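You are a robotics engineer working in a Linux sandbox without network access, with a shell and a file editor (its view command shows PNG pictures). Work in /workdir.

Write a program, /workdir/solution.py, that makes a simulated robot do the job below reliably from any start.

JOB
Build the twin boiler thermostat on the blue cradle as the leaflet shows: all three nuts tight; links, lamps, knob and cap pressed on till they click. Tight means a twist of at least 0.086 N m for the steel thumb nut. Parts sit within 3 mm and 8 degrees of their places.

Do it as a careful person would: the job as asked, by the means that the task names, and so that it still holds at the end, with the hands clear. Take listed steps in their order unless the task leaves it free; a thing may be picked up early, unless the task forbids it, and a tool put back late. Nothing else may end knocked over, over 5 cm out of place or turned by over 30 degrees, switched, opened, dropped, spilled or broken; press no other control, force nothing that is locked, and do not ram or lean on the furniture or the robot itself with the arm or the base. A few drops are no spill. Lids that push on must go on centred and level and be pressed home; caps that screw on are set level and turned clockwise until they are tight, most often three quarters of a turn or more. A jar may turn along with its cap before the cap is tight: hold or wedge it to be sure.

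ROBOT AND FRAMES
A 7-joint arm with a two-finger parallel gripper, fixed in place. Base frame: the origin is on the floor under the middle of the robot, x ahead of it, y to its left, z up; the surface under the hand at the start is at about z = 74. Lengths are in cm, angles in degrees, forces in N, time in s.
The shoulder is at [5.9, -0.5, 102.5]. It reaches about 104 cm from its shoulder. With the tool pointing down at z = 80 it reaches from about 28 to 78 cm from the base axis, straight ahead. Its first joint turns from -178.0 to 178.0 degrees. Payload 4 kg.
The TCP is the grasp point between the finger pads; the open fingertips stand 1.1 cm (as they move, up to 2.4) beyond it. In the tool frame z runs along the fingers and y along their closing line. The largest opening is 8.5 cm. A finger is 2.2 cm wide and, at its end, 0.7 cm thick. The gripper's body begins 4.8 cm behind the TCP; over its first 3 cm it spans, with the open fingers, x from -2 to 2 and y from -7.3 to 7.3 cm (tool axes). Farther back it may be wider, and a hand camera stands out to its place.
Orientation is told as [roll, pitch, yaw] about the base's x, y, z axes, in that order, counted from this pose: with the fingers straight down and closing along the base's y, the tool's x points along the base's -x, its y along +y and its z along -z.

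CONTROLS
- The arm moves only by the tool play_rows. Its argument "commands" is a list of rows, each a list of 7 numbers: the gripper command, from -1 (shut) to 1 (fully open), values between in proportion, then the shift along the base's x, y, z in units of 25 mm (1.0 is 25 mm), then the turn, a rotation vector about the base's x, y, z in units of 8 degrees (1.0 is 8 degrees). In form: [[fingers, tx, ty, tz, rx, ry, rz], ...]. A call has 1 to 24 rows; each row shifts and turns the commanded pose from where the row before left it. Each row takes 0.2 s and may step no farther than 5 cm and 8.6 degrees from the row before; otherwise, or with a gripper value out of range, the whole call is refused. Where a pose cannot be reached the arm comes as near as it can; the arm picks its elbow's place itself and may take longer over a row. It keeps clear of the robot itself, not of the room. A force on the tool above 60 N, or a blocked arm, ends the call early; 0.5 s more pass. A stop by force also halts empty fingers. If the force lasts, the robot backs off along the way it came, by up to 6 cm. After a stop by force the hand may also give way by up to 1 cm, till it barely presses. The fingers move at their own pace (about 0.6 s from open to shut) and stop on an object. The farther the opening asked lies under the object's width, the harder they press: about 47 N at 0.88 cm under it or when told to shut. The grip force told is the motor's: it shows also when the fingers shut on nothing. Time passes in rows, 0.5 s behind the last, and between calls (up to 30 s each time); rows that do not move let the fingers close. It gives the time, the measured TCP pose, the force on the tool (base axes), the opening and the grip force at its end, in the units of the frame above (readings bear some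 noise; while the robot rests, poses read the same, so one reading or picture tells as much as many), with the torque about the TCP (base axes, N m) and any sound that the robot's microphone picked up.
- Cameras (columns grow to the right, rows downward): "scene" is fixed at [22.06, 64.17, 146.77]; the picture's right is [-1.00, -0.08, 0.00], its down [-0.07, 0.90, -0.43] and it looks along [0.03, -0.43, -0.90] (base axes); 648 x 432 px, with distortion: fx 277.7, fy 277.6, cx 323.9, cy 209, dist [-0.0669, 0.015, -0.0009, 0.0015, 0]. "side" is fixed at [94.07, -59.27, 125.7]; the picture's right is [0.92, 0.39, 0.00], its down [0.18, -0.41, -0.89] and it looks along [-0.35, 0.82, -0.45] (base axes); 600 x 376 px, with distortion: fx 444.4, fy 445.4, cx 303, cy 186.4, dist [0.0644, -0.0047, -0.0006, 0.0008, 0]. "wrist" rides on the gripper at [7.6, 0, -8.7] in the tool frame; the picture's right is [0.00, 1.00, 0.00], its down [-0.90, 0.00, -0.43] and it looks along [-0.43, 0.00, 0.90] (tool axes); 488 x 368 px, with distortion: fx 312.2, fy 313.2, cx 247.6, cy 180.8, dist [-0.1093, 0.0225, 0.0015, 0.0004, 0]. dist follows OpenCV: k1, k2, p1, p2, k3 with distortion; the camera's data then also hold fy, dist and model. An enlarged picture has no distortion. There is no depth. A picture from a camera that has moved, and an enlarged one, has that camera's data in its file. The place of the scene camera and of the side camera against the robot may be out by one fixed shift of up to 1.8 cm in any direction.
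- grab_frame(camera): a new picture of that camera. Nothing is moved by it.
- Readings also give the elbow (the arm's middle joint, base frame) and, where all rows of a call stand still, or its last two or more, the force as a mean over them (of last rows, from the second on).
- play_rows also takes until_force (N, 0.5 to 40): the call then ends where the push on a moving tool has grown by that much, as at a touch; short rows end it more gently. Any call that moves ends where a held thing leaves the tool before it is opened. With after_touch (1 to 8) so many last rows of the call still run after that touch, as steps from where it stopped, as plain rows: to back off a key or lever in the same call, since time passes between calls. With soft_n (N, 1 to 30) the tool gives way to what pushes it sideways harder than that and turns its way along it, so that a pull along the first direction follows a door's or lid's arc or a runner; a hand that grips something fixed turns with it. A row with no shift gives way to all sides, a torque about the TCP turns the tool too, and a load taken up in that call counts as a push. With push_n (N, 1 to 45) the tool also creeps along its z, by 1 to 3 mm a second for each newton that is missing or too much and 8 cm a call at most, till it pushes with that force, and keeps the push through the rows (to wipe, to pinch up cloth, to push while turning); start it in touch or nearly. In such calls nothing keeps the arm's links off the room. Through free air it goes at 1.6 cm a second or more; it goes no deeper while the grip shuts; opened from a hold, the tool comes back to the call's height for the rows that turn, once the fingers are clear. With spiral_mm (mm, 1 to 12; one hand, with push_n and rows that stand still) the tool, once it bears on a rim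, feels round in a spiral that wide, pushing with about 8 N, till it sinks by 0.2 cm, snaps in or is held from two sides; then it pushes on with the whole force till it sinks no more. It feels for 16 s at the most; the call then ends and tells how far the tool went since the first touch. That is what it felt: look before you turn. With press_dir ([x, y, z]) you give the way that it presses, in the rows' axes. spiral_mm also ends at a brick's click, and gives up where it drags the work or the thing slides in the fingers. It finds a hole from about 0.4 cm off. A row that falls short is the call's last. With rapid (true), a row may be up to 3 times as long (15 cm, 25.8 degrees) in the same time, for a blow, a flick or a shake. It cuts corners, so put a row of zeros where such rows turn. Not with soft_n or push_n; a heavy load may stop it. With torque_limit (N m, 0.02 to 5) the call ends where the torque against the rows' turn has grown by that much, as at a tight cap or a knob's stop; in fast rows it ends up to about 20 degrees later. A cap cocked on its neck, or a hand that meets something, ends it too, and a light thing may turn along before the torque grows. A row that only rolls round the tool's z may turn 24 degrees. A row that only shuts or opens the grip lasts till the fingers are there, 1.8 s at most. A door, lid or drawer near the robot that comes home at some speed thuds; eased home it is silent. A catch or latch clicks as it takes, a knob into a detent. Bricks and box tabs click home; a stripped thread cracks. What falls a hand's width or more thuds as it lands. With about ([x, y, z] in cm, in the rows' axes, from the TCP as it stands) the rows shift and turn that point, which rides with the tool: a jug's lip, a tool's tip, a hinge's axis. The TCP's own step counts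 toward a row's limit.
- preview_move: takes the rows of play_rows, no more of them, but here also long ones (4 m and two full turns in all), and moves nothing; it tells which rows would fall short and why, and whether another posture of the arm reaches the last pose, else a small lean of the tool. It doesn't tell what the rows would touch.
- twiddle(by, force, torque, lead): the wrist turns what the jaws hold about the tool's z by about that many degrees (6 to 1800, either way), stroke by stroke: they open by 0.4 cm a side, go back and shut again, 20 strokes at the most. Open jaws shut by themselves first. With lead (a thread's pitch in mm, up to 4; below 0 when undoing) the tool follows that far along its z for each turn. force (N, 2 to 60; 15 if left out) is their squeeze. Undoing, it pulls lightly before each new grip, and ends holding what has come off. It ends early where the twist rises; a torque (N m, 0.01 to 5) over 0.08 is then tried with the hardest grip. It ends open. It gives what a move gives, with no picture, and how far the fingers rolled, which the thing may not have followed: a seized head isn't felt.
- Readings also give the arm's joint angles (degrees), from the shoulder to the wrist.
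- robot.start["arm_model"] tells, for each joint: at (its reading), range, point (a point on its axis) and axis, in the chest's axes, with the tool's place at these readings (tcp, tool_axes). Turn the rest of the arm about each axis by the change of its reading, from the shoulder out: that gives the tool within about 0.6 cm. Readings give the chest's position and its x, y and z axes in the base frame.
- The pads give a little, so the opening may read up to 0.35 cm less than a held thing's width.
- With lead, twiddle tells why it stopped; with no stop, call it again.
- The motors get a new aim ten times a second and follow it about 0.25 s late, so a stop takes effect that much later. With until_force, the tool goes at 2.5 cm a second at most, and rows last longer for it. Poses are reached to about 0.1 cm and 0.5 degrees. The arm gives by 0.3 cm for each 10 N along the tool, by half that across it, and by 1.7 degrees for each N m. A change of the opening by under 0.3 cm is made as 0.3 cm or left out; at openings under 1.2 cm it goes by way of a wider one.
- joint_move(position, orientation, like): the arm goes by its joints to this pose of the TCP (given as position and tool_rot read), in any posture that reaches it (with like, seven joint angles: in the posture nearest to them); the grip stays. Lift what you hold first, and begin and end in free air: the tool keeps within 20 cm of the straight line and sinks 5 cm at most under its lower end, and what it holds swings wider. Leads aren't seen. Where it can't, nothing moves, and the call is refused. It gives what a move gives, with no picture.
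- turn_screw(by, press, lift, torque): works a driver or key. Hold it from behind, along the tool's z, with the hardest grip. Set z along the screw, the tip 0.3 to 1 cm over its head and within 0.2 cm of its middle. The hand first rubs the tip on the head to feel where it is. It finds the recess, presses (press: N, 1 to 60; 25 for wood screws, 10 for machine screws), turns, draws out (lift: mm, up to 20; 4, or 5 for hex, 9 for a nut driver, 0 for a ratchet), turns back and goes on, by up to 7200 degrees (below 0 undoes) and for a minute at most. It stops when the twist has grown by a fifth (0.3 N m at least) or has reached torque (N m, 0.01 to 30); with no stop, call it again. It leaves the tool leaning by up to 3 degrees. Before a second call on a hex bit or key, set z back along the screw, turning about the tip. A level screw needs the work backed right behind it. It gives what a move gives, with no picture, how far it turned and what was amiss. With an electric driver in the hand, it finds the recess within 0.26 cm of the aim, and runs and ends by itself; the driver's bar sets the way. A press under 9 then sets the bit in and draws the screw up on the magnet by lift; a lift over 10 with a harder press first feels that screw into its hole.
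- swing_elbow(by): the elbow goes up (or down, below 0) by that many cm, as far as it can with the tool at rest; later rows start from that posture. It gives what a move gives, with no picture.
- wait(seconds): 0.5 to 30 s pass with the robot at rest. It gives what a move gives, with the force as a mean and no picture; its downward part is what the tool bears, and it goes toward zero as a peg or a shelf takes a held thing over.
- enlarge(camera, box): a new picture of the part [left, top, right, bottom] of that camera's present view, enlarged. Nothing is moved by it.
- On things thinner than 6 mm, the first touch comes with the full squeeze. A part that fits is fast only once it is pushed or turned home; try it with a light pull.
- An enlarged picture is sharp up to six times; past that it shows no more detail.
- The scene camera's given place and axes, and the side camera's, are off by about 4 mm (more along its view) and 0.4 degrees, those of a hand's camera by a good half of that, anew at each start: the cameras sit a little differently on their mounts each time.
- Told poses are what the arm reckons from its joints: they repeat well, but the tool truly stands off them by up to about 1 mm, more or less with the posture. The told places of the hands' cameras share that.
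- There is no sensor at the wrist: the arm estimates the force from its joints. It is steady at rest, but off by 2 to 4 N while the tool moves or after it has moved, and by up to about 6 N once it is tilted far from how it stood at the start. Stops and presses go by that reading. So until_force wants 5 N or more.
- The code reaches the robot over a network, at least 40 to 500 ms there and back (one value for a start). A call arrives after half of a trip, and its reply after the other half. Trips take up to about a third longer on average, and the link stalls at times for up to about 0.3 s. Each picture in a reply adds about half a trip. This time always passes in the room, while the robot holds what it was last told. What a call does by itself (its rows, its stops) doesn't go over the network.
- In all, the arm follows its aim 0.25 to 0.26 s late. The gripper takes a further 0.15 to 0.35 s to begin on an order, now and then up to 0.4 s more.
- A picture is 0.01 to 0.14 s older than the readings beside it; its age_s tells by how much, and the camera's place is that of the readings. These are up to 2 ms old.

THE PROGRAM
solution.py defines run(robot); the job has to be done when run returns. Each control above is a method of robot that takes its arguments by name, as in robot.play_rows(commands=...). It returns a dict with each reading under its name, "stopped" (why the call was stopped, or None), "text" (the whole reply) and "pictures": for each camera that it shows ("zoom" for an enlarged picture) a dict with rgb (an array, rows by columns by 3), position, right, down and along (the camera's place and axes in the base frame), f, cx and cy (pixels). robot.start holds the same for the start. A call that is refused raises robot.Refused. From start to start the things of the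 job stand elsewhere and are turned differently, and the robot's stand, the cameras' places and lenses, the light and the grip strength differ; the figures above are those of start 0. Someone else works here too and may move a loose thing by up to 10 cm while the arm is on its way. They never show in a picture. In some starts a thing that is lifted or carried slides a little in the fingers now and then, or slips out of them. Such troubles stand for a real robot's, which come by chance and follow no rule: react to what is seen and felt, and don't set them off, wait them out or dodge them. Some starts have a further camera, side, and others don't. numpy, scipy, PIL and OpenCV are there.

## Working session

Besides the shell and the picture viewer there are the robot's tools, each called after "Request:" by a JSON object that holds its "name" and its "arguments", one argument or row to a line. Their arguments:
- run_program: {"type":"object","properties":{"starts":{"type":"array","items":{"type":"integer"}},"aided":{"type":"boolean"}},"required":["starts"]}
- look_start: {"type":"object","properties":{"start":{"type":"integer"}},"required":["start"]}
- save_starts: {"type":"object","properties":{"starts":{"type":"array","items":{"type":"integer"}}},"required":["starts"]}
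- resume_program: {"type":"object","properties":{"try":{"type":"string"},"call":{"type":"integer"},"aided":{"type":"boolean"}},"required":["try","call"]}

Start 0 reads:
t: 0.0
position: [44.43, 11.65, 101.97]
tool_rot: [0.2, -0.3, -0.3]
wrist_force: [0.0, 0.0, 0.0]
moment: [0.0, 0.0, 0.0]
width: 8.51
grip_force: 0.1
joint angles: [-15.6, 19.4, -43.7, 93.9, 13.9, 72.0, 149.0]
elbow: [18.9, -4.3, 142.3]
chest position: [-0.01, 0.01, 102.51]
chest axes: [[1.0, -0.0002, 0.0], [0.0002, 1.0, 0.0], [0.0, 0.0, 1.0]]
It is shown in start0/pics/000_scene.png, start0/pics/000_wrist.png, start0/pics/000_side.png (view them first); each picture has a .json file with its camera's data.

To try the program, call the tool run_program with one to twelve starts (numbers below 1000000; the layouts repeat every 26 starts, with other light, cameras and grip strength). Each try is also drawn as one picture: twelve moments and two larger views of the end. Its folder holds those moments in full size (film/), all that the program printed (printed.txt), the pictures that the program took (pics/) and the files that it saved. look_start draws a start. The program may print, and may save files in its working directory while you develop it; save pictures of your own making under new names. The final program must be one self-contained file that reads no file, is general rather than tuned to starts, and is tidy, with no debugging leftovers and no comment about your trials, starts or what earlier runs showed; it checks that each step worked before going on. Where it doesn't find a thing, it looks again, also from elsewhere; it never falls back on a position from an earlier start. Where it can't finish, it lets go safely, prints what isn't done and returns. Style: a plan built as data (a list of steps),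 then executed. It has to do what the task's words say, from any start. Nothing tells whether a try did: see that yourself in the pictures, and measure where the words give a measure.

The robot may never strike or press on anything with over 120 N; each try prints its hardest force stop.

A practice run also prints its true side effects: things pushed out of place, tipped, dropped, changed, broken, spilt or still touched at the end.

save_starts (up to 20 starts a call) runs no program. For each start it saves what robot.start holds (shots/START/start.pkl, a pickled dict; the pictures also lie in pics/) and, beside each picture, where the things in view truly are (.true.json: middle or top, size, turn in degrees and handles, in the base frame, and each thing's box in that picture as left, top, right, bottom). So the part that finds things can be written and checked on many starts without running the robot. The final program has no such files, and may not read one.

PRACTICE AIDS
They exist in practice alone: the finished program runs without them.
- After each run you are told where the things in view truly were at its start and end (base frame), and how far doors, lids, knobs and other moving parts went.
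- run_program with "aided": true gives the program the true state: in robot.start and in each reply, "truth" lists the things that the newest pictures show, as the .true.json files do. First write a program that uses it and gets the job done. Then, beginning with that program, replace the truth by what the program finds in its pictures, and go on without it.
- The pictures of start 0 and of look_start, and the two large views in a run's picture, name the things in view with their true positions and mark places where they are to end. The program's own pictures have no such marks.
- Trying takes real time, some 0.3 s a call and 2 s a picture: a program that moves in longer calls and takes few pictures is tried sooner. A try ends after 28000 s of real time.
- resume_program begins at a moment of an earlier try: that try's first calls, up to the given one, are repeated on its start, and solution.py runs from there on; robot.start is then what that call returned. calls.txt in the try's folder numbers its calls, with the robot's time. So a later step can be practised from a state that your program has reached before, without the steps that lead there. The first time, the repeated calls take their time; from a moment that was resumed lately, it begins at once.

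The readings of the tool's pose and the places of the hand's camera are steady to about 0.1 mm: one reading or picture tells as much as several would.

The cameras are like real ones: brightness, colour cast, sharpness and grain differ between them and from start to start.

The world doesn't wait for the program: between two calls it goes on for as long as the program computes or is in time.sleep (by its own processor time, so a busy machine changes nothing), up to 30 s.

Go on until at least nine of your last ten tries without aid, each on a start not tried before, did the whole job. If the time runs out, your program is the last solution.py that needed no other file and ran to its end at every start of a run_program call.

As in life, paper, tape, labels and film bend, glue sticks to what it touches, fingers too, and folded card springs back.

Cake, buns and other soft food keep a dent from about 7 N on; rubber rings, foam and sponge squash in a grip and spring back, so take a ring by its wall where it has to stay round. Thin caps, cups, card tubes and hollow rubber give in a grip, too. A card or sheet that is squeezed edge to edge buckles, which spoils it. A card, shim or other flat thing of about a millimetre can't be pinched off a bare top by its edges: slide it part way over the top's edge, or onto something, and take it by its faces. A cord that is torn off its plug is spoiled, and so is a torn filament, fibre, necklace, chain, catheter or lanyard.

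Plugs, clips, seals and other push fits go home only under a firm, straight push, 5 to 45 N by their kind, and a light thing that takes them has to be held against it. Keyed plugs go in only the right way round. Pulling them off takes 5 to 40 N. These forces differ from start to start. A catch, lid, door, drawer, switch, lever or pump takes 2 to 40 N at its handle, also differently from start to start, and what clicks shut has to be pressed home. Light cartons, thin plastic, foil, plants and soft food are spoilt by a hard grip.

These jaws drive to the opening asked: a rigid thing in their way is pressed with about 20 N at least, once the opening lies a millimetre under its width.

```bash
cd /workdir; ls -laR . | head -50; for f in start0/pics/*.json; do echo $f; cat $f; echo; done; nproc; free -g; python3 -V
```

```text
.:
total 16
drwxr-xr-x  4 agent agent 4096 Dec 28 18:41 .
drwxr-xr-x 22 root  root  4096 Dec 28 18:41 ..
drwxr-xr-x  2 agent agent 4096 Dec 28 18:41 pics
drwxr-xr-x  3 agent agent 4096 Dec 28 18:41 start0

./pics:
total 8
drwxr-xr-x 2 agent agent 4096 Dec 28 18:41 .
drwxr-xr-x 4 agent agent 4096 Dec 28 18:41 ..

./start0:
total 12
drwxr-xr-x 3 agent agent 4096 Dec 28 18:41 .
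drwxr-xr-x 4 agent agent 4096 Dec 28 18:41 ..
drwxr-xr-x 2 agent agent 4096 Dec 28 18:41 pics

./start0/pics:
total 1060
drwxr-xr-x 2 agent agent   4096 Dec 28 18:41 .
drwxr-xr-x 3 agent agent   4096 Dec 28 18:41 ..
-rw-r--r-- 1 agent agent    275 Jan  1  1970 000_scene.json
-rw-r--r-- 1 agent agent 433733 Jan  1  1970 000_scene.png
-rw-r--r-- 1 agent agent    272 Jan  1  1970 000_side.json
-rw-r--r-- 1 agent agent 358791 Jan  1  1970 000_side.png
-rw-r--r-- 1 agent agent    271 Jan  1  1970 000_wrist.json
-rw-r--r-- 1 agent agent 267069 Jan  1  1970 000_wrist.png
start0/pics/000_scene.json
{"position": [22.06, 64.17, 146.77], "right": [-0.9971, -0.0765, 0.0], "down": [-0.0691, 0.9006, -0.4291], "along": [0.0328, -0.4278, -0.9033], "f": 277.7, "cx": 323.9, "cy": 209.0, "fy": 277.6, "dist": [-0.0669, 0.015, -0.0009, 0.0015, 0], "model": "radial", "age_s": 0.024}
start0/pics/000_side.json
{"position": [94.07, -59.27, 125.7], "right": [0.9188, 0.3948, 0.0], "down": [0.1781, -0.4145, -0.8925], "along": [-0.3523, 0.82, -0.4511], "f": 444.4, "cx": 303.0, "cy": 186.4, "fy": 445.4, "dist": [0.0644, -0.0047, -0.0006, 0.0008, 0], "model": "radial", "age_s": 0.028}
start0/pics/000_wrist.json
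{"position": [36.85, 11.68, 110.74], "right": [0.0057, 1.0, 0.0038], "down": [0.9009, -0.0068, 0.4339], "along": [0.4339, 0.0008, -0.9009], "f": 312.2, "cx": 247.6, "cy": 180.8, "fy": 313.2, "dist": [-0.1093, 0.0225, 0.0015, 0.0004, 0], "model": "radial", "age_s": 0.037}
2
               total        used        free      shared  buff/cache   available
Mem:               3           0           3           0           0           3
Swap:              0           0           0
Python 3.13.15
```

View /workdir/start0/pics/000_scene.png

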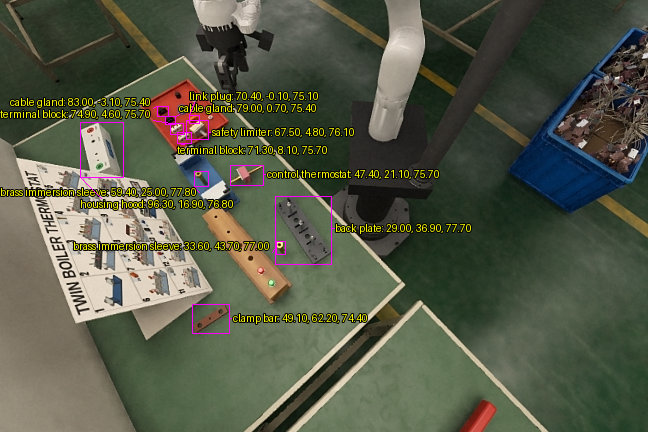

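View /workdir/start0/pics/000_wrist.png

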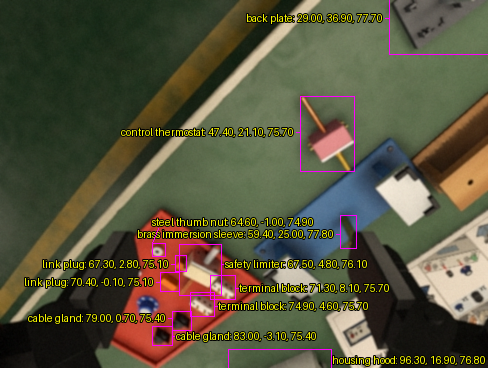

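View /workdir/start0/pics/000_side.png

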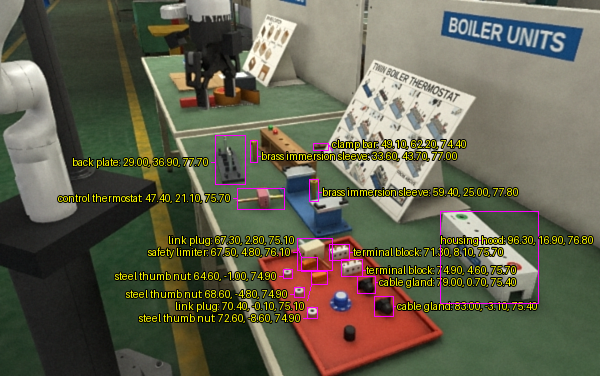

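Request:
{"name": "save_starts", "arguments": {
  "starts": [0,1,2,3,4,5,6,7,8,9,10,11,12]
}}

```text
shots/0: start.pkl, pics/000_scene.true.json, pics/000_wrist.true.json, pics/000_side.true.json
shots/1: start.pkl, pics/000_scene.true.json, pics/000_wrist.true.json, pics/000_side.true.json
shots/2: start.pkl, pics/000_scene.true.json, pics/000_wrist.true.json, pics/000_side.true.json
shots/3: start.pkl, pics/000_scene.true.json, pics/000_wrist.true.json, pics/000_side.true.json
shots/4: start.pkl, pics/000_scene.true.json, pics/000_wrist.true.json, pics/000_side.true.json
shots/5: start.pkl, pics/000_scene.true.json, pics/000_wrist.true.json, pics/000_side.true.json
shots/6: start.pkl, pics/000_scene.true.json, pics/000_wrist.true.json, pics/000_side.true.json
shots/7: start.pkl, pics/000_scene.true.json, pics/000_wrist.true.json, pics/000_side.true.json
shots/8: start.pkl, pics/000_scene.true.json, pics/000_wrist.true.json, pics/000_side.true.json
shots/9: start.pkl, pics/000_scene.true.json, pics/000_wrist.true.json, pics/000_side.true.json
shots/10: start.pkl, pics/000_scene.true.json, pics/000_wrist.true.json, pics/000_side.true.json
shots/11: start.pkl, pics/000_scene.true.json, pics/000_wrist.true.json, pics/000_side.true.json
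shots/12: start.pkl, pics/000_scene.true.json, pics/000_wrist.true.json, pics/000_side.true.json
```

```bash
cd /workdir; ls -R shots/0; cat shots/0/pics/000_scene.true.json; echo; cat shots/0/pics/000_side.true.json; echo; cat shots/0/pics/000_wrist.true.json; python3 -c "
import pickle
d=pickle.load(open('shots/0/start.pkl','rb'))
for k,v in d.items():
    if k=='pictures':
        for c,p in v.items(): print(c,{a:(b if a!='rgb' else b.shape) for a,b in p.items()})
    else: print(k,repr(v))
"; pip list 2>/dev/null
```

```text
shots/0:
pics
start.pkl

shots/0/pics:
000_scene.json
000_scene.png
000_scene.true.json
000_side.json
000_side.png
000_side.true.json
000_wrist.json
000_wrist.png
000_wrist.true.json
{"time_s": 0.0, "things": [{"name": "back plate", "centre": [29.0, 36.9, 77.7], "size": [20.4, 5.8, 7.4], "yaw": 128.0, "tilt": 0, "foot_top_z": [74.0, 81.4], "box": [275, 196, 331, 264]}, {"name": "brass immersion sleeve", "centre": [59.4, 25.0, 77.8], "size": [2.0, 1.7, 6.1], "yaw": -51.0, "tilt": 0, "foot_top_z": [74.8, 80.9], "box": [194, 171, 208, 186]}, {"name": "brass immersion sleeve", "centre": [33.6, 43.7, 77.0], "size": [2.0, 1.7, 6.1], "yaw": -80.0, "tilt": 0, "foot_top_z": [74.0, 80.1], "box": [276, 241, 285, 254]}, {"name": "control thermostat", "centre": [47.4, 21.1, 75.7], "size": [3.4, 4.3, 11.0], "yaw": -171.0, "tilt": 90, "foot_top_z": [74.0, 77.4], "box": [230, 165, 263, 185]}, {"name": "safety limiter", "centre": [67.5, 4.8, 76.1], "size": [3.4, 4.3, 10.9], "yaw": 144.0, "tilt": 90, "foot_top_z": [74.4, 77.8], "box": [186, 120, 208, 139]}, {"name": "clamp bar", "centre": [49.1, 62.2, 74.4], "size": [8.8, 2.0, 0.8], "yaw": 39.0, "tilt": 0, "foot_top_z": [74.0, 74.8], "box": [192, 304, 229, 333]}, {"name": "terminal block", "centre": [71.3, 8.1,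 75.7], "size": [1.4, 3.6, 2.6], "yaw": -44.0, "tilt": 0, "foot_top_z": [74.4, 77.0], "box": [177, 132, 191, 143]}, {"name": "cable gland", "centre": [79.0, 0.7, 75.4], "size": [2.7, 3.0, 2.0], "yaw": -44.0, "tilt": 0, "foot_top_z": [74.4, 76.4], "box": [165, 116, 175, 124]}, {"name": "terminal block", "centre": [74.9, 4.6, 75.7], "size": [1.4, 3.6, 2.6], "yaw": -44.0, "tilt": 0, "foot_top_z": [74.4, 77.0], "box": [170, 123, 183, 134]}, {"name": "cable gland", "centre": [83.0, -3.1, 75.4], "size": [2.7, 3.0, 2.0], "yaw": -44.0, "tilt": 0, "foot_top_z": [74.4, 76.4], "box": [157, 106, 168, 116]}, {"name": "housing hood", "centre": [96.3, 16.9, 76.8], "size": [20.4, 5.8, 5.6], "yaw": -55.0, "tilt": 0, "foot_top_z": [74.0, 79.6], "box": [80, 122, 123, 177]}, {"name": "link plug", "centre": [67.3, 2.8, 75.1], "size": [1.1, 2.6, 1.5], "yaw": -36.0, "tilt": 0, "foot_top_z": [74.4, 75.9]}, {"name": "link plug", "centre": [70.4, -0.1, 75.1], "size": [1.1, 2.6, 1.5], "yaw": -44.0, "tilt": 0, "foot_top_z": [74.4, 75.9], "box": [189, 115, 199, 123]}, {"name": "steel thumb nut", "centre": [64.6, -1.0, 74.9], "size": [1.6, 1.6, 1.0], "yaw": -44.0, "tilt": 0, "foot_top_z": [74.4, 75.4]}, {"name": "steel thumb nut", "centre": [68.6, -4.8, 74.9], "size": [1.6, 1.6, 1.0], "yaw": -44.0, "tilt": 0, "foot_top_z": [74.4, 75.4]}, {"name": "steel thumb nut", "centre": [72.6, -8.6, 74.9], "size": [1.6, 1.6, 1.0], "yaw": -44.0, "tilt": 0, "foot_top_z": [74.4, 75.4]}]}
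{"time_s": 0.0, "things": [{"name": "back plate", "centre": [29.0, 36.9, 77.7], "size": [20.4, 5.8, 7.4], "yaw": 128.0, "tilt": 0, "foot_top_z": [74.0, 81.4], "box": [215, 135, 245, 184]}, {"name": "brass immersion sleeve", "centre": [59.4, 25.0, 77.8], "size": [2.0, 1.7, 6.1], "yaw": -51.0, "tilt": 0, "foot_top_z": [74.8, 80.9], "box": [309, 179, 318, 201]}, {"name": "brass immersion sleeve", "centre": [33.6, 43.7, 77.0], "size": [2.0, 1.7, 6.1], "yaw": -80.0, "tilt": 0, "foot_top_z": [74.0, 80.1], "box": [250, 140, 257, 162]}, {"name": "control thermostat", "centre": [47.4, 21.1, 75.7], "size": [3.4, 4.3, 11.0], "yaw": -171.0, "tilt": 90, "foot_top_z": [74.0, 77.4], "box": [237, 188, 284, 209]}, {"name": "safety limiter", "centre": [67.5, 4.8, 76.1], "size": [3.4, 4.3, 10.9], "yaw": 144.0, "tilt": 90, "foot_top_z": [74.4, 77.8], "box": [297, 238, 332, 270]}, {"name": "clamp bar", "centre": [49.1, 62.2, 74.4], "size": [8.8, 2.0, 0.8], "yaw": 39.0, "tilt": 0, "foot_top_z": [74.0, 74.8], "box": [313, 143, 328, 150]}, {"name": "terminal block", "centre": [71.3, 8.1, 75.7], "size": [1.4, 3.6, 2.6], "yaw": -44.0, "tilt": 0, "foot_top_z": [74.4, 77.0], "box": [329, 244, 349, 260]}, {"name": "cable gland", "centre": [79.0, 0.7, 75.4], "size": [2.7, 3.0, 2.0], "yaw": -44.0, "tilt": 0, "foot_top_z": [74.4, 76.4], "box": [357, 276, 375, 293]}, {"name": "terminal block", "centre": [74.9, 4.6, 75.7], "size": [1.4, 3.6, 2.6], "yaw": -44.0, "tilt": 0, "foot_top_z": [74.4, 77.0], "box": [341, 259, 362, 276]}, {"name": "cable gland", "centre": [83.0, -3.1, 75.4], "size": [2.7, 3.0, 2.0], "yaw": -44.0, "tilt": 0, "foot_top_z": [74.4, 76.4], "box": [374, 296, 393, 316]}, {"name": "housing hood", "centre": [96.3, 16.9, 76.8], "size": [20.4, 5.8, 5.6], "yaw": -55.0, "tilt": 0, "foot_top_z":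 [74.0, 79.6], "box": [440, 211, 538, 303]}, {"name": "link plug", "centre": [67.3, 2.8, 75.1], "size": [1.1, 2.6, 1.5], "yaw": -36.0, "tilt": 0, "foot_top_z": [74.4, 75.9], "box": [301, 257, 317, 271]}, {"name": "link plug", "centre": [70.4, -0.1, 75.1], "size": [1.1, 2.6, 1.5], "yaw": -44.0, "tilt": 0, "foot_top_z": [74.4, 75.9], "box": [311, 271, 327, 284]}, {"name": "steel thumb nut", "centre": [64.6, -1.0, 74.9], "size": [1.6, 1.6, 1.0], "yaw": -44.0, "tilt": 0, "foot_top_z": [74.4, 75.4], "box": [283, 269, 292, 278]}, {"name": "steel thumb nut", "centre": [68.6, -4.8, 74.9], "size": [1.6, 1.6, 1.0], "yaw": -44.0, "tilt": 0, "foot_top_z": [74.4, 75.4], "box": [294, 287, 304, 297]}, {"name": "steel thumb nut", "centre": [72.6, -8.6, 74.9], "size": [1.6, 1.6, 1.0], "yaw": -44.0, "tilt": 0, "foot_top_z": [74.4, 75.4], "box": [307, 307, 317, 318]}]}
{"time_s": 0.0, "things": [{"name": "back plate", "centre": [29.0, 36.9, 77.7], "size": [20.4, 5.8, 7.4], "yaw": 128.0, "tilt": 0, "foot_top_z": [74.0, 81.4], "box": [389, -18, 502, 54]}, {"name": "brass immersion sleeve", "centre": [59.4, 25.0, 77.8], "size": [2.0, 1.7, 6.1], "yaw": -51.0, "tilt": 0, "foot_top_z": [74.8, 80.9], "box": [340, 215, 356, 248]}, {"name": "brass immersion sleeve", "centre": [33.6, 43.7, 77.0], "size": [2.0, 1.7, 6.1], "yaw": -80.0, "tilt": 0, "foot_top_z": [74.0, 80.1]}, {"name": "control thermostat", "centre": [47.4, 21.1, 75.7], "size": [3.4, 4.3, 11.0], "yaw": -171.0, "tilt": 90, "foot_top_z": [74.0, 77.4], "box": [300, 96, 354, 171]}, {"name": "safety limiter", "centre": [67.5, 4.8, 76.1], "size": [3.4, 4.3, 10.9], "yaw": 144.0, "tilt": 90, "foot_top_z": [74.4, 77.8], "box": [179, 244, 221, 295]}, {"name": "clamp bar", "centre": [49.1, 62.2, 74.4], "size": [8.8, 2.0, 0.8], "yaw": 39.0, "tilt":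 0, "foot_top_z": [74.0, 74.8]}, {"name": "terminal block", "centre": [71.3, 8.1, 75.7], "size": [1.4, 3.6, 2.6], "yaw": -44.0, "tilt": 0, "foot_top_z": [74.4, 77.0], "box": [210, 275, 235, 299]}, {"name": "cable gland", "centre": [79.0, 0.7, 75.4], "size": [2.7, 3.0, 2.0], "yaw": -44.0, "tilt": 0, "foot_top_z": [74.4, 76.4], "box": [172, 311, 191, 330]}, {"name": "terminal block", "centre": [74.9, 4.6, 75.7], "size": [1.4, 3.6, 2.6], "yaw": -44.0, "tilt": 0, "foot_top_z": [74.4, 77.0], "box": [190, 292, 214, 316]}, {"name": "cable gland", "centre": [83.0, -3.1, 75.4], "size": [2.7, 3.0, 2.0], "yaw": -44.0, "tilt": 0, "foot_top_z": [74.4, 76.4], "box": [152, 326, 172, 345]}, {"name": "housing hood", "centre": [96.3, 16.9, 76.8], "size": [20.4, 5.8, 5.6], "yaw": -55.0, "tilt": 0, "foot_top_z": [74.0, 79.6], "box": [228, 349, 331, 385]}, {"name": "link plug", "centre": [67.3, 2.8, 75.1], "size": [1.1, 2.6, 1.5], "yaw": -36.0, "tilt": 0, "foot_top_z": [74.4, 75.9], "box": [175, 255, 186, 271]}, {"name": "link plug", "centre": [70.4, -0.1, 75.1], "size": [1.1, 2.6, 1.5], "yaw": -44.0, "tilt": 0, "foot_top_z": [74.4, 75.9], "box": [160, 272, 179, 291]}, {"name": "steel thumb nut", "centre": [64.6, -1.0, 74.9], "size": [1.6, 1.6, 1.0], "yaw": -44.0, "tilt": 0, "foot_top_z": [74.4, 75.4], "box": [152, 243, 165, 256]}, {"name": "steel thumb nut", "centre": [68.6, -4.8, 74.9], "size": [1.6, 1.6, 1.0], "yaw": -44.0, "tilt": 0, "foot_top_z": [74.4, 75.4]}, {"name": "steel thumb nut", "centre": [72.6, -8.6, 74.9], "size": [1.6, 1.6, 1.0], "yaw": -44.0, "tilt": 0, "foot_top_z": [74.4, 75.4]}]}stopped None
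text 't: 0.0\nposition: [44.43, 11.65, 101.97]\ntool_rot: [0.2, -0.3, -0.3]\nwrist_force: [0.0, 0.0, 0.0]\nmoment: [0.0, 0.0, 0.0]\nwidth: 8.51\ngrip_force: 0.1\njoint angles: [-15.6, 19.4, -43.7, 93.9, 13.9, 72.0, 149.0]\nelbow: [18.9, -4.3, 142.3]\nchest position: [-0.01, 0.01, 102.51]\nchest axes: [[1.0, -0.0002, 0.0], [0.0002, 1.0, 0.0], [0.0, 0.0, 1.0]]'
t 0.0
position [44.43, 11.65, 101.97]
tool_rot [0.2, -0.3, -0.3]
wrist_force [0.0, 0.0, 0.0]
moment [0.0, 0.0, 0.0]
width 8.51
grip_force 0.1
joint angles [-15.6, 19.4, -43.7, 93.9, 13.9, 72.0, 149.0]
elbow [18.9, -4.3, 142.3]
chest position [-0.01, 0.01, 102.51]
chest axes [[1.0, -0.0002, 0.0], [0.0002, 1.0, 0.0], [0.0, 0.0, 1.0]]
scene {'position': array([ 22.06,  64.17, 146.77]), 'right': array([-0.9971, -0.0765,  0.    ]), 'down': array([-0.0691,  0.9006, -0.4291]), 'along': array([ 0.0328, -0.4278, -0.9033]), 'f': 277.7, 'cx': 323.9, 'cy': 209.0, 'fy': 277.6, 'dist': array([-0.0669,  0.015 , -0.0009,  0.0015,  0.    ]), 'model': 'radial', 'age_s': 0.024, 'rgb': (432, 648, 3)}
wrist {'position': array([ 36.85,  11.68, 110.74]), 'right': array([0.0057, 1.    , 0.0038]), 'down': array([ 0.9009, -0.0068,  0.4339]), 'along': array([ 4.339e-01,  8.000e-04, -9.009e-01]), 'f': 312.2, 'cx': 247.6, 'cy': 180.8, 'fy': 313.2, 'dist': array([-0.1093,  0.0225,  0.0015,  0.0004,  0.    ]), 'model': 'radial', 'age_s': 0.037, 'rgb': (368, 488, 3)}
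side {'position': array([ 94.07, -59.27, 125.7 ]), 'right': array([0.9188, 0.3948, 0.    ]), 'down': array([ 0.1781, -0.4145, -0.8925]), 'along': array([-0.3523,  0.82  , -0.4511]), 'f': 444.4, 'cx': 303.0, 'cy': 186.4, 'fy': 445.4, 'dist': array([ 0.0644, -0.0047, -0.0006,  0.0008,  0.    ]), 'model': 'radial', 'age_s': 0.028, 'rgb': (376, 600, 3)}
arm_model {'at': [-15.63, 19.38, -43.72, 93.89, 13.86, 72.0, 148.96], 'range': [[-175.0, 175.0], [-126.0, 126.0], [-175.0, 175.0], [2.0, 145.0], [-175.0, 175.0], [-117.0, 117.0], [-175.0, 175.0]], 'point': [[6.0, 0.0, -12.84], [5.85, -0.52, 0.0], [12.4, -3.01, 19.85], [18.85, -4.34, 39.84], [35.65, 6.36, 33.66], [44.32, 11.54, 30.45], [44.39, 11.62, 13.71]], 'axis': [[0.0, 0.0, 1.0], [0.2695, 0.963, 0.0], [-0.3195, 0.0894, -0.9434], [-0.4331, 0.8717, 0.2293], [-0.8192, -0.4868, 0.3033], [-0.5106, 0.8598, 0.001], [-0.0046, -0.0039, 1.0]], 'slides': [False, False, False, False, False, False, False], 'tcp': [44.45, 11.67, -0.5], 'tool_axes': [[-1.0, 0.0058, -0.0046], [0.0058, 1.0, 0.004], [0.0046, 0.0039, -1.0]]}
```

```bash
cd /workdir; python3 -c "
import pickle, cv2, numpy as np, json
for s in range(13):
    d=pickle.load(open(f'shots/{s}/start.pkl','rb'))
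    print(s,d['position'],d['tool_rot'],list(d['pictures']),d['pictures']['scene']['position'],d['pictures']['scene']['rgb'].shape,d['pictures']['scene']['f'],d['pictures']['wrist']['rgb'].shape,d['pictures']['wrist']['f'])
    for t in json.load(open(f'shots/{s}/pics/000_scene.true.json'))['things']:
        print('    ',t['name'],t['centre'],t['size'],t['yaw'],t['tilt'])
"; python3 -c "import numpy, scipy, cv2, PIL; print(numpy.__version__, scipy.__version__, cv2.__version__, PIL.__version__)"; python3 -c "import matplotlib" ; python3 -c "import torch"; python3 -c "import sklearn"; which gcc g++ cc
```

```text
0 [44.43, 11.65, 101.97] [0.2, -0.3, -0.3] ['scene', 'wrist', 'side'] [ 22.06  64.17 146.77] (432, 648, 3) 277.7 (368, 488, 3) 312.2
     back plate [29.0, 36.9, 77.7] [20.4, 5.8, 7.4] 128.0 0
     brass immersion sleeve [59.4, 25.0, 77.8] [2.0, 1.7, 6.1] -51.0 0
     brass immersion sleeve [33.6, 43.7, 77.0] [2.0, 1.7, 6.1] -80.0 0
     control thermostat [47.4, 21.1, 75.7] [3.4, 4.3, 11.0] -171.0 90
     safety limiter [67.5, 4.8, 76.1] [3.4, 4.3, 10.9] 144.0 90
     clamp bar [49.1, 62.2, 74.4] [8.8, 2.0, 0.8] 39.0 0
     terminal block [71.3, 8.1, 75.7] [1.4, 3.6, 2.6] -44.0 0
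     cable gland [79.0, 0.7, 75.4] [2.7, 3.0, 2.0] -44.0 0
     terminal block [74.9, 4.6, 75.7] [1.4, 3.6, 2.6] -44.0 0
     cable gland [83.0, -3.1, 75.4] [2.7, 3.0, 2.0] -44.0 0
     housing hood [96.3, 16.9, 76.8] [20.4, 5.8, 5.6] -55.0 0
     link plug [67.3, 2.8, 75.1] [1.1, 2.6, 1.5] -36.0 0
     link plug [70.4, -0.1, 75.1] [1.1, 2.6, 1.5] -44.0 0
     steel thumb nut [64.6, -1.0, 74.9] [1.6, 1.6, 1.0] -44.0 0
     steel thumb nut [68.6, -4.8, 74.9] [1.6, 1.6, 1.0] -44.0 0
     steel thumb nut [72.6, -8.6, 74.9] [1.6, 1.6, 1.0] -44.0 0
1 [20.0, 31.87, 110.73] [0.0, -0.1, 0.1] ['scene', 'wrist', 'side'] [ 40.79 -48.58 147.49] (432, 648, 3) 350.3 (368, 488, 3) 312.2
     back plate [40.5, 29.9, 77.7] [20.4, 5.8, 7.4] 116.0 0
     brass immersion sleeve [35.2, 61.2, 77.0] [2.0, 1.7, 6.1] -157.0 0
     brass immersion sleeve [28.7, 65.9, 77.0] [2.0, 1.7, 6.1] -48.0 0
     control thermostat [37.8, 43.8, 75.7] [3.4, 4.3, 11.0] 122.0 90
     safety limiter [41.2, 17.9, 76.1] [3.4, 4.3, 10.9] 39.0 89
     clamp bar [29.0, 54.8, 74.4] [8.8, 2.0, 0.8] 139.0 0
     terminal block [67.7, 8.6, 75.7] [1.4, 3.6, 2.6] -42.0 0
     cable gland [75.7, 1.4, 75.4] [2.7, 3.0, 2.0] -42.0 0
     terminal block [71.4, 5.2, 75.7] [1.4, 3.6, 2.6] -42.0 0
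     cable gland [79.7, -2.3, 75.4] [2.7, 3.0, 2.0] -42.0 0
     housing hood [85.4, 20.3, 76.8] [20.4, 5.8, 5.6] 57.0 0
     link plug [63.4, 3.7, 75.1] [1.1, 2.6, 1.5] -42.0 0
     link plug [67.1, 0.4, 75.1] [1.1, 2.6, 1.5] -42.0 0
     steel thumb nut [61.3, -0.8, 74.9] [1.6, 1.6, 1.0] -42.0 0
     steel thumb nut [65.4, -4.4, 74.9] [1.6, 1.6, 1.0] -42.0 0
     steel thumb nut [69.5, -8.1, 74.9] [1.6, 1.6, 1.0] -42.0 0
2 [43.84, 13.46, 103.29] [0.1, 0.0, 0.0] ['scene', 'wrist', 'side'] [ 39.6   49.16 130.83] (432, 648, 3) 281.5 (368, 488, 3) 312.2
     back plate [18.1, 42.8, 77.7] [20.4, 5.8, 7.4] -3.0 0
     brass immersion sleeve [7.2, 71.6, 77.0] [2.0, 1.7, 6.1] 71.0 0
     brass immersion sleeve [33.6, 20.7, 77.0] [2.0, 1.7, 6.1] -66.0 0
     control thermostat [46.4, 40.2, 75.7] [3.4, 4.3, 11.0] 80.0 90
     safety limiter [44.5, 48.3, 76.1] [3.4, 4.3, 10.9] -164.0 89
     clamp bar [4.2, 53.8, 74.4] [8.8, 2.0, 0.8] 149.0 0
     terminal block [51.7, 20.4, 75.7] [1.4, 3.6, 2.6] -45.0 0
     cable gland [59.2, 12.9, 75.4] [2.7, 3.0, 2.0] -45.0 0
     terminal block [55.2, 16.9, 75.7] [1.4, 3.6, 2.6] -45.0 0
     cable gland [63.1, 9.0, 75.4] [2.7, 3.0, 2.0] -45.0 0
     housing hood [65.5, 21.0, 76.8] [20.4, 5.8, 5.6] -45.0 0
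     link plug [47.1, 15.8, 75.1] [1.1, 2.6, 1.5] -45.0 0
     link plug [50.6, 12.3, 75.1] [1.1, 2.6, 1.5] -45.0 0
     steel thumb nut [44.8, 11.4, 74.9] [1.6, 1.6, 1.0] -45.0 0
     steel thumb nut [48.7, 7.6, 74.9] [1.6, 1.6, 1.0] -45.0 0
     steel thumb nut [52.6, 3.7, 74.9] [1.6, 1.6, 1.0] -45.0 0
3 [8.87, 36.57, 111.22] [0.0, 0.0, 0.0] ['scene', 'wrist', 'side'] [  5.93  64.57 146.88] (432, 648, 3) 294.3 (368, 488, 3) 312.2
     back plate [12.0, 56.0, 77.7] [20.4, 5.8, 7.4] -52.0 0
     brass immersion sleeve [45.1, 36.8, 77.8] [2.0, 1.7, 6.1] -58.0 0
     brass immersion sleeve [34.4, 36.8, 77.0] [2.0, 1.7, 6.1] -177.0 0
     control thermostat [57.2, 47.4, 76.1] [3.4, 4.3, 11.0] 46.0 89
     safety limiter [52.6, 48.3, 75.7] [3.4, 4.3, 10.9] 143.0 90
     clamp bar [45.9, 52.2, 74.4] [8.8, 2.0, 0.8] 82.0 0
     terminal block [54.4, 23.9, 75.7] [1.4, 3.6, 2.6] -50.0 0
     cable gland [61.3, 15.6, 75.4] [2.7, 3.0, 2.0] -50.0 0
     terminal block [57.6, 20.0, 75.7] [1.4, 3.6, 2.6] -50.0 0
     cable gland [64.8, 11.4, 75.4] [2.7, 3.0, 2.0] -50.0 0
     housing hood [81.9, 26.7, 76.8] [20.4, 5.8, 5.6] 27.0 0
     link plug [49.4, 19.7, 75.1] [1.1, 2.6, 1.5] -50.0 0
     link plug [52.6, 15.9, 75.1] [1.1, 2.6, 1.5] -50.0 0
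     steel thumb nut [46.8, 15.6, 74.9] [1.6, 1.6, 1.0] -50.0 0
     steel thumb nut [50.3, 11.3, 74.9] [1.6, 1.6, 1.0] -50.0 0
     steel thumb nut [53.8, 7.1, 74.9] [1.6, 1.6, 1.0] -50.0 0
4 [37.32, 27.45, 100.91] [0.0, 0.0, -0.1] ['scene', 'wrist', 'side'] [ 22.4   49.95 130.63] (432, 648, 3) 266.1 (368, 488, 3) 312.2
     back plate [24.5, 53.8, 77.7] [20.4, 5.8, 7.4] -49.0 0
     brass immersion sleeve [64.3, 51.2, 77.0] [2.0, 1.7, 6.1] 117.0 0
     brass immersion sleeve [49.5, 48.1, 77.8] [2.0, 1.7, 6.1] 33.0 0
     control thermostat [18.0, 72.2, 75.7] [3.4, 4.3, 11.0] -22.0 90
     safety limiter [42.5, 43.4, 76.1] [3.4, 4.3, 10.9] -79.0 89
     clamp bar [26.2, 65.8, 74.4] [8.8, 2.0, 0.8] -72.0 0
     terminal block [65.1, 29.2, 75.7] [1.4, 3.6, 2.6] -45.0 0
     cable gland [72.8, 21.7, 75.4] [2.7, 3.0, 2.0] -45.0 0
     terminal block [68.7, 25.7, 75.7] [1.4, 3.6, 2.6] -45.0 0
     cable gland [76.7, 17.8, 75.4] [2.7, 3.0, 2.0] -45.0 0
     housing hood [74.3, 37.1, 76.8] [20.4, 5.8, 5.6] 146.0 0
     link plug [60.6, 24.6, 75.1] [1.1, 2.6, 1.5] -45.0 0
     link plug [64.1, 21.0, 75.1] [1.1, 2.6, 1.5] -45.0 0
     steel thumb nut [58.3, 20.2, 74.9] [1.6, 1.6, 1.0] -45.0 0
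     steel thumb nut [62.3, 16.3, 74.9] [1.6, 1.6, 1.0] -45.0 0
     steel thumb nut [66.2, 12.4, 74.9] [1.6, 1.6, 1.0] -45.0 0
5 [54.27, -3.41, 100.71] [-0.1, 0.0, -0.1] ['scene', 'wrist', 'side'] [  5.93  49.6  130.87] (432, 648, 3) 242.7 (368, 488, 3) 312.2
     back plate [17.1, 59.4, 77.7] [20.4, 5.8, 7.4] -44.0 0
     brass immersion sleeve [23.6, 63.4, 77.0] [2.0, 1.7, 6.1] -90.0 0
     control thermostat [36.6, 43.3, 76.1] [3.4, 4.3, 11.0] -85.0 89
     safety limiter [49.2, 79.0, 75.7] [3.4, 4.3, 10.9] -86.0 90
     clamp bar [32.7, 81.8, 74.4] [8.8, 2.0, 0.8] -174.0 0
     terminal block [62.9, 24.0, 75.7] [1.4, 3.6, 2.6] -36.0 0
     cable gland [71.6, 17.6, 75.4] [2.7, 3.0, 2.0] -36.0 0
     terminal block [67.0, 21.0, 75.7] [1.4, 3.6, 2.6] -36.0 0
     cable gland [76.0, 14.4, 75.4] [2.7, 3.0, 2.0] -36.0 0
     housing hood [56.1, 49.4, 76.8] [20.4, 5.8, 5.6] 118.0 0
     link plug [59.1, 18.8, 75.1] [1.1, 2.6, 1.5] -36.0 0
     link plug [63.1, 15.8, 75.1] [1.1, 2.6, 1.5] -36.0 0
     steel thumb nut [57.5, 14.1, 74.9] [1.6, 1.6, 1.0] -36.0 0
     steel thumb nut [61.9, 10.8, 74.9] [1.6, 1.6, 1.0] -36.0 0
     steel thumb nut [66.4, 7.6, 74.9] [1.6, 1.6, 1.0] -36.0 0
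     setting knob [69.2, 12.2, 75.3] [3.6, 3.6, 1.9] -36.0 0
6 [46.06, -18.02, 102.72] [0.0, 0.0, 0.0] ['scene', 'wrist', 'side'] [ 40.09  49.4  130.69] (432, 648, 3) 242.7 (368, 488, 3) 312.2
     back plate [24.0, 37.5, 77.7] [20.4, 5.8, 7.4] 154.0 0
     brass immersion sleeve [37.7, 22.7, 77.0] [2.0, 1.7, 6.1] 114.0 0
     brass immersion sleeve [16.7, 53.7, 77.0] [2.0, 1.7, 6.1] -160.0 0
     control thermostat [59.5, 33.4, 75.7] [3.4, 4.3, 11.0] -88.0 90
     safety limiter [28.5, 21.6, 76.1] [3.4, 4.3, 10.9] 8.0 89
     clamp bar [37.0, 63.9, 74.4] [8.8, 2.0, 0.8] -103.0 0
     terminal block [65.1, 4.8, 75.7] [1.4, 3.6, 2.6] -51.0 0
     cable gland [71.9, -3.5, 75.4] [2.7, 3.0, 2.0] -51.0 0
     terminal block [68.3, 0.9, 75.7] [1.4, 3.6, 2.6] -51.0 0
     cable gland [75.4, -7.7, 75.4] [2.7, 3.0, 2.0] -51.0 0
     housing hood [85.7, 10.3, 76.8] [20.4, 5.8, 5.6] -154.0 0
     link plug [60.1, 0.7, 75.1] [1.1, 2.6, 1.5] -51.0 0
     link plug [63.3, -3.2, 75.1] [1.1, 2.6, 1.5] -51.0 0
     steel thumb nut [57.4, -3.4, 74.9] [1.6, 1.6, 1.0] -51.0 0
     steel thumb nut [60.9, -7.7, 74.9] [1.6, 1.6, 1.0] -51.0 0
     steel thumb nut [64.4, -12.0, 74.9] [1.6, 1.6, 1.0] -51.0 0
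7 [45.71, -5.21, 110.85] [0.1, 0.0, 0.0] ['scene', 'wrist', 'side'] [  6.27  49.88 128.86] (432, 648, 3) 242.7 (368, 488, 3) 312.2
     back plate [20.1, 56.7, 77.7] [20.4, 5.8, 7.4] 30.0 0
     brass immersion sleeve [52.2, 57.6, 77.0] [2.0, 1.7, 6.1] 104.0 0
     brass immersion sleeve [39.0, 37.1, 77.0] [2.0, 1.7, 6.1] 62.0 0
     control thermostat [22.3, 51.2, 76.1] [3.4, 4.3, 11.0] 43.0 89
     safety limiter [55.7, 37.2, 76.5] [3.4, 4.3, 10.9] 53.0 90
     clamp bar [57.6, 52.5, 74.4] [8.8, 2.0, 0.8] 146.0 0
     terminal block [61.9, 22.6, 75.7] [1.4, 3.6, 2.6] -47.0 0
     cable gland [69.1, 14.8, 75.4] [2.7, 3.0, 2.0] -47.0 0
     terminal block [65.3, 19.0, 75.7] [1.4, 3.6, 2.6] -47.0 0
     cable gland [72.9, 10.7, 75.4] [2.7, 3.0, 2.0] -47.0 0
     housing hood [75.0, 31.7, 76.8] [20.4, 5.8, 5.6] -18.0 0
     link plug [57.1, 18.2, 75.1] [1.1, 2.6, 1.5] -47.0 0
     link plug [60.5, 14.5, 75.1] [1.1, 2.6, 1.5] -47.0 0
     steel thumb nut [54.7, 13.9, 74.9] [1.6, 1.6, 1.0] -47.0 0
     steel thumb nut [58.4, 9.9, 74.9] [1.6, 1.6, 1.0] -47.0 0
     steel thumb nut [62.1, 5.8, 74.9] [1.6, 1.6, 1.0] -47.0 0
8 [36.96, 27.34, 109.78] [0.0, 0.0, 0.0] ['scene', 'wrist', 'side'] [  6.22  65.16 147.03] (432, 648, 3) 305.1 (368, 488, 3) 312.2
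     back plate [30.5, 49.0, 77.7] [20.4, 5.8, 7.4] 158.0 0
     brass immersion sleeve [56.2, 55.0, 77.0] [2.0, 1.7, 6.1] 39.0 0
     brass immersion sleeve [48.7, 72.8, 77.0] [2.0, 1.7, 6.1] -30.0 0
     control thermostat [42.8, 55.3, 80.7] [3.4, 4.3, 11.0] 179.0 4
     safety limiter [52.6, 33.0, 76.1] [3.4, 4.3, 10.9] -123.0 89
     clamp bar [18.8, 64.2, 74.4] [8.8, 2.0, 0.8] -74.0 0
     terminal block [69.6, 29.5, 75.7] [1.4, 3.6, 2.6] -59.0 0
     cable gland [75.2, 20.3, 75.4] [2.7, 3.0, 2.0] -59.0 0
     terminal block [72.2, 25.2, 75.7] [1.4, 3.6, 2.6] -59.0 0
     cable gland [78.0, 15.6, 75.4] [2.7, 3.0, 2.0] -59.0 0
     housing hood [75.9, 39.2, 76.8] [20.4, 5.8, 5.6] 139.0 0
     link plug [64.1, 26.1, 75.1] [1.1, 2.6, 1.5] -59.0 0
     link plug [66.7, 21.8, 75.1] [1.1, 2.6, 1.5] -59.0 0
     steel thumb nut [60.8, 22.4, 74.9] [1.6, 1.6, 1.0] -59.0 0
     steel thumb nut [63.7, 17.7, 74.9] [1.6, 1.6, 1.0] -59.0 0
     steel thumb nut [66.5, 13.0, 74.9] [1.6, 1.6, 1.0] -59.0 0
9 [46.36, 28.28, 102.74] [0.1, 0.1, 0.0] ['scene', 'wrist', 'side'] [  6.27  65.13 131.07] (432, 648, 3) 296.8 (368, 488, 3) 312.2
     back plate [29.3, 40.0, 77.7] [20.4, 5.8, 7.4] 144.0 0
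     brass immersion sleeve [41.5, 41.0, 77.0] [2.0, 1.7, 6.1] 149.0 0
     brass immersion sleeve [68.7, 39.3, 74.7] [2.0, 1.7, 6.1] 159.0 87
     control thermostat [61.8, 31.3, 76.9] [3.4, 4.3, 11.0] 0.0 89
     safety limiter [21.3, 70.4, 75.7] [3.4, 4.3, 10.9] 16.0 90
     clamp bar [31.4, 52.5, 74.4] [8.8, 2.0, 0.8] 161.0 0
     terminal block [70.2, 14.0, 75.7] [1.4, 3.6, 2.6] -51.0 0
     cable gland [77.0, 5.7, 75.4] [2.7, 3.0, 2.0] -51.0 0
     terminal block [73.4, 10.2, 75.7] [1.4, 3.6, 2.6] -51.0 0
     cable gland [80.4, 1.5, 75.4] [2.7, 3.0, 2.0] -51.0 0
     housing hood [88.6, 17.5, 76.8] [20.4, 5.8, 5.6] 140.0 0
     link plug [65.2, 9.9, 75.1] [1.1, 2.6, 1.5] -51.0 0
     link plug [68.3, 6.1, 75.1] [1.1, 2.6, 1.5] -51.0 0
     steel thumb nut [62.5, 5.8, 74.9] [1.6, 1.6, 1.0] -51.0 0
     steel thumb nut [65.9, 1.5, 74.9] [1.6, 1.6, 1.0] -51.0 0
     steel thumb nut [69.4, -2.7, 74.9] [1.6, 1.6, 1.0] -51.0 0
10 [40.95, 32.17, 101.91] [-0.1, 0.1, 0.0] ['scene', 'wrist', 'side'] [ 22.26 -48.3  131.64] (432, 648, 3) 342.8 (368, 488, 3) 312.2
     back plate [29.7, 31.2, 77.7] [20.4, 5.8, 7.4] -161.0 0
     brass immersion sleeve [38.5, 19.1, 77.0] [2.0, 1.7, 6.1] 121.0 0
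     brass immersion sleeve [49.7, 23.9, 77.8] [2.0, 1.7, 6.1] -8.0 0
     control thermostat [56.3, 53.6, 75.7] [3.4, 4.3, 11.0] 51.0 90
     safety limiter [23.9, 64.0, 76.1] [3.4, 4.3, 10.9] 20.0 89
     clamp bar [57.0, 33.2, 74.4] [8.8, 2.0, 0.8] 80.0 0
     terminal block [61.0, 8.5, 75.7] [1.4, 3.6, 2.6] -41.0 0
     cable gland [69.1, 1.5, 75.4] [2.7, 3.0, 2.0] -41.0 0
     terminal block [64.8, 5.3, 75.7] [1.4, 3.6, 2.6] -41.0 0
     cable gland [73.2, -2.1, 75.4] [2.7, 3.0, 2.0] -41.0 0
     housing hood [84.7, 5.3, 76.8] [20.4, 5.8, 5.6] -58.0 0
     link plug [56.7, 3.6, 75.1] [1.1, 2.6, 1.5] -41.0 0
     link plug [60.5, 0.4, 75.1] [1.1, 2.6, 1.5] -41.0 0
     steel thumb nut [54.8, -0.9, 74.9] [1.6, 1.6, 1.0] -41.0 0
     steel thumb nut [58.9, -4.5, 74.9] [1.6, 1.6, 1.0] -41.0 0
     steel thumb nut [63.0, -8.1, 74.9] [1.6, 1.6, 1.0] -41.0 0
11 [41.56, -20.59, 107.61] [-0.1, 0.1, 0.0] ['scene', 'wrist', 'side'] [  5.81  49.24 146.94] (432, 648, 3) 272.8 (368, 488, 3) 312.2
     back plate [29.4, 30.6, 77.7] [20.4, 5.8, 7.4] -48.0 0
     brass immersion sleeve [40.2, 22.2, 77.0] [2.0, 1.7, 6.1] 28.0 0
     brass immersion sleeve [56.6, 23.7, 77.8] [2.0, 1.7, 6.1] -3.0 0
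     control thermostat [38.5, 73.5, 75.7] [3.4, 4.3, 11.0] -121.0 90
     safety limiter [55.3, 40.2, 76.1] [3.4, 4.3, 10.9] 78.0 89
     clamp bar [46.6, 24.4, 74.4] [8.8, 2.0, 0.8] 134.0 0
     terminal block [65.4, 12.5, 75.7] [1.4, 3.6, 2.6] -44.0 0
     cable gland [73.1, 5.0, 75.4] [2.7, 3.0, 2.0] -44.0 0
     terminal block [69.0, 9.0, 75.7] [1.4, 3.6, 2.6] -44.0 0
     cable gland [77.1, 1.2, 75.4] [2.7, 3.0, 2.0] -44.0 0
     housing hood [69.0, 27.1, 76.8] [20.4, 5.8, 5.6] 123.0 0
     link plug [60.9, 7.8, 75.1] [1.1, 2.6, 1.5] -44.0 0
     link plug [64.5, 4.3, 75.1] [1.1, 2.6, 1.5] -44.0 0
     steel thumb nut [58.7, 3.4, 74.9] [1.6, 1.6, 1.0] -44.0 0
     steel thumb nut [62.7, -0.5, 74.9] [1.6, 1.6, 1.0] -44.0 0
     steel thumb nut [66.6, -4.3, 74.9] [1.6, 1.6, 1.0] -44.0 0
12 [21.87, 40.43, 104.09] [0.0, 0.0, 0.0] ['scene', 'wrist', 'side'] [ 22.31  64.28 146.75] (432, 648, 3) 371.8 (368, 488, 3) 312.2
     back plate [20.4, 56.6, 77.7] [20.4, 5.8, 7.4] -47.0 0
     brass immersion sleeve [59.1, 50.6, 77.0] [2.0, 1.7, 6.1] -20.0 0
     brass immersion sleeve [49.2, 44.9, 77.0] [2.0, 1.7, 6.1] 143.0 0
     control thermostat [38.2, 30.2, 75.7] [3.4, 4.3, 11.0] 6.0 90
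     safety limiter [64.1, 40.0, 76.1] [3.4, 4.3, 10.9] 68.0 89
     clamp bar [37.1, 44.5, 74.4] [8.8, 2.0, 0.8] 70.0 0
     terminal block [69.8, 13.7, 75.7] [1.4, 3.6, 2.6] -47.0 0
     cable gland [77.1, 5.9, 75.4] [2.7, 3.0, 2.0] -47.0 0
     terminal block [73.2, 10.0, 75.7] [1.4, 3.6, 2.6] -47.0 0
     cable gland [80.8, 1.8, 75.4] [2.7, 3.0, 2.0] -47.0 0
     housing hood [97.3, 27.1, 76.8] [20.4, 5.8, 5.6] -57.0 0
     link plug [65.0, 9.3, 75.1] [1.1, 2.6, 1.5] -47.0 0
     link plug [68.4, 5.6, 75.1] [1.1, 2.6, 1.5] -47.0 0
     steel thumb nut [62.6, 5.0, 74.9] [1.6, 1.6, 1.0] -47.0 0
     steel thumb nut [66.3, 1.0, 74.9] [1.6, 1.6, 1.0] -47.0 0
     steel thumb nut [70.1, -3.1, 74.9] [1.6, 1.6, 1.0] -47.0 0
2.3.5 1.16.1 4.12.0 12.3.0Traceback (most recent call last):
  File "<string>", line 1, in <module>
    import matplotlib
ModuleNotFoundError: No module named 'matplotlib'
Traceback (most recent call last):
  File "<string>", line 1, in <module>
    import torch
ModuleNotFoundError: No module named 'torch'
Traceback (most recent call last):
  File "<string>", line 1, in <module>
    import sklearn
ModuleNotFoundError: No module named 'sklearn'
which: no gcc in (/usr/local/sbin:/usr/local/bin:/usr/sbin:/usr/bin:/sbin:/bin)
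which: no g++ in (/usr/local/sbin:/usr/local/bin:/usr/sbin:/usr/bin:/sbin:/bin)
which: no cc in (/usr/local/sbin:/usr/local/bin:/usr/sbin:/usr/bin:/sbin:/bin)
```

Request:
{"name": "look_start", "arguments": {
  "start": 1
}}

```text
t: 0.0
position: [20.0, 31.87, 110.73]
tool_rot: [0.0, -0.1, 0.1]
wrist_force: [0.0, 0.0, 0.0]
moment: [0.0, 0.0, 0.0]
width: 8.53
grip_force: 0.1
joint angles: [65.8, 4.8, -0.3, 90.2, 0.1, 85.0, 114.0]
elbow: [7.91, 3.01, 144.4]
chest position: [0.02, -0.02, 102.48]
chest axes: [[1.0, -0.0002, 0.0], [0.0002, 1.0, 0.0], [0.0, 0.0, 1.0]]
pictures: runs/002_start1/pics/000_scene.png, runs/002_start1/pics/000_wrist.png, runs/002_start1/pics/000_side.png
```

View /workdir/runs/002_start1/pics/000_scene.png

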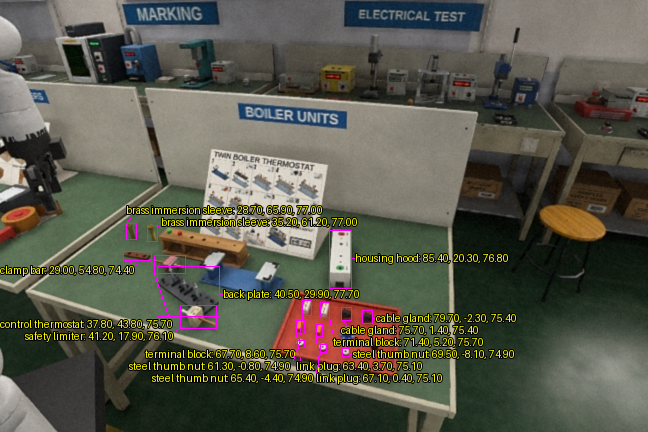

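View /workdir/runs/002_start1/pics/000_side.png

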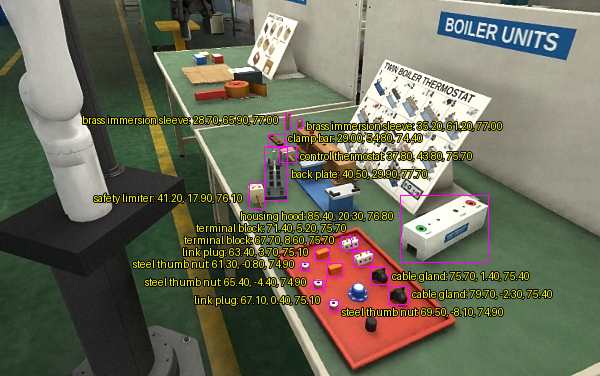

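Request:
{"name": "save_starts", "arguments": {
  "starts": [13,14,15,16,17,18,19,20,21,22,23,24,25]
}}

```text
shots/13: start.pkl, pics/000_scene.true.json, pics/000_wrist.true.json, pics/000_side.true.json
shots/14: start.pkl, pics/000_scene.true.json, pics/000_wrist.true.json, pics/000_side.true.json
shots/15: start.pkl, pics/000_scene.true.json, pics/000_wrist.true.json, pics/000_side.true.json
shots/16: start.pkl, pics/000_scene.true.json, pics/000_wrist.true.json, pics/000_side.true.json
shots/17: start.pkl, pics/000_scene.true.json, pics/000_wrist.true.json, pics/000_side.true.json
shots/18: start.pkl, pics/000_scene.true.json, pics/000_wrist.true.json, pics/000_side.true.json
shots/19: start.pkl, pics/000_scene.true.json, pics/000_wrist.true.json, pics/000_side.true.json
shots/20: start.pkl, pics/000_scene.true.json, pics/000_wrist.true.json, pics/000_side.true.json
shots/21: start.pkl, pics/000_scene.true.json, pics/000_wrist.true.json, pics/000_side.true.json
shots/22: start.pkl, pics/000_scene.true.json, pics/000_wrist.true.json, pics/000_side.true.json
shots/23: start.pkl, pics/000_scene.true.json, pics/000_wrist.true.json, pics/000_side.true.json
shots/24: start.pkl, pics/000_scene.true.json, pics/000_wrist.true.json, pics/000_side.true.json
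shots/25: start.pkl, pics/000_scene.true.json, pics/000_wrist.true.json, pics/000_side.true.json
```

```bash
cd /workdir; cat > solution.py <<'EOF'
import numpy as np, cv2
def run(robot):
    def z(cam, box, name):
        r = robot.enlarge(camera=cam, box=box)
        p = r['pictures']['zoom']
        print(name, r['text'], {k:(v if k!='rgb' else v.shape) for k,v in p.items()})
        cv2.imwrite(name+'.png', p['rgb'][...,::-1])
    z('scene',[195,140,335,265],'leaf')
    z('scene',[200,148,270,205],'leaf_a')
    z('scene',[262,152,332,209],'leaf_b')
    z('scene',[200,195,270,252],'leaf_c')
    z('scene',[258,205,328,262],'leaf_d')
    z('side',[270,210,460,375],'tray')
    z('side',[240,105,380,225],'stuff')
    z('side',[395,180,500,270],'hood')
EOF
```

```text
(no output)
```

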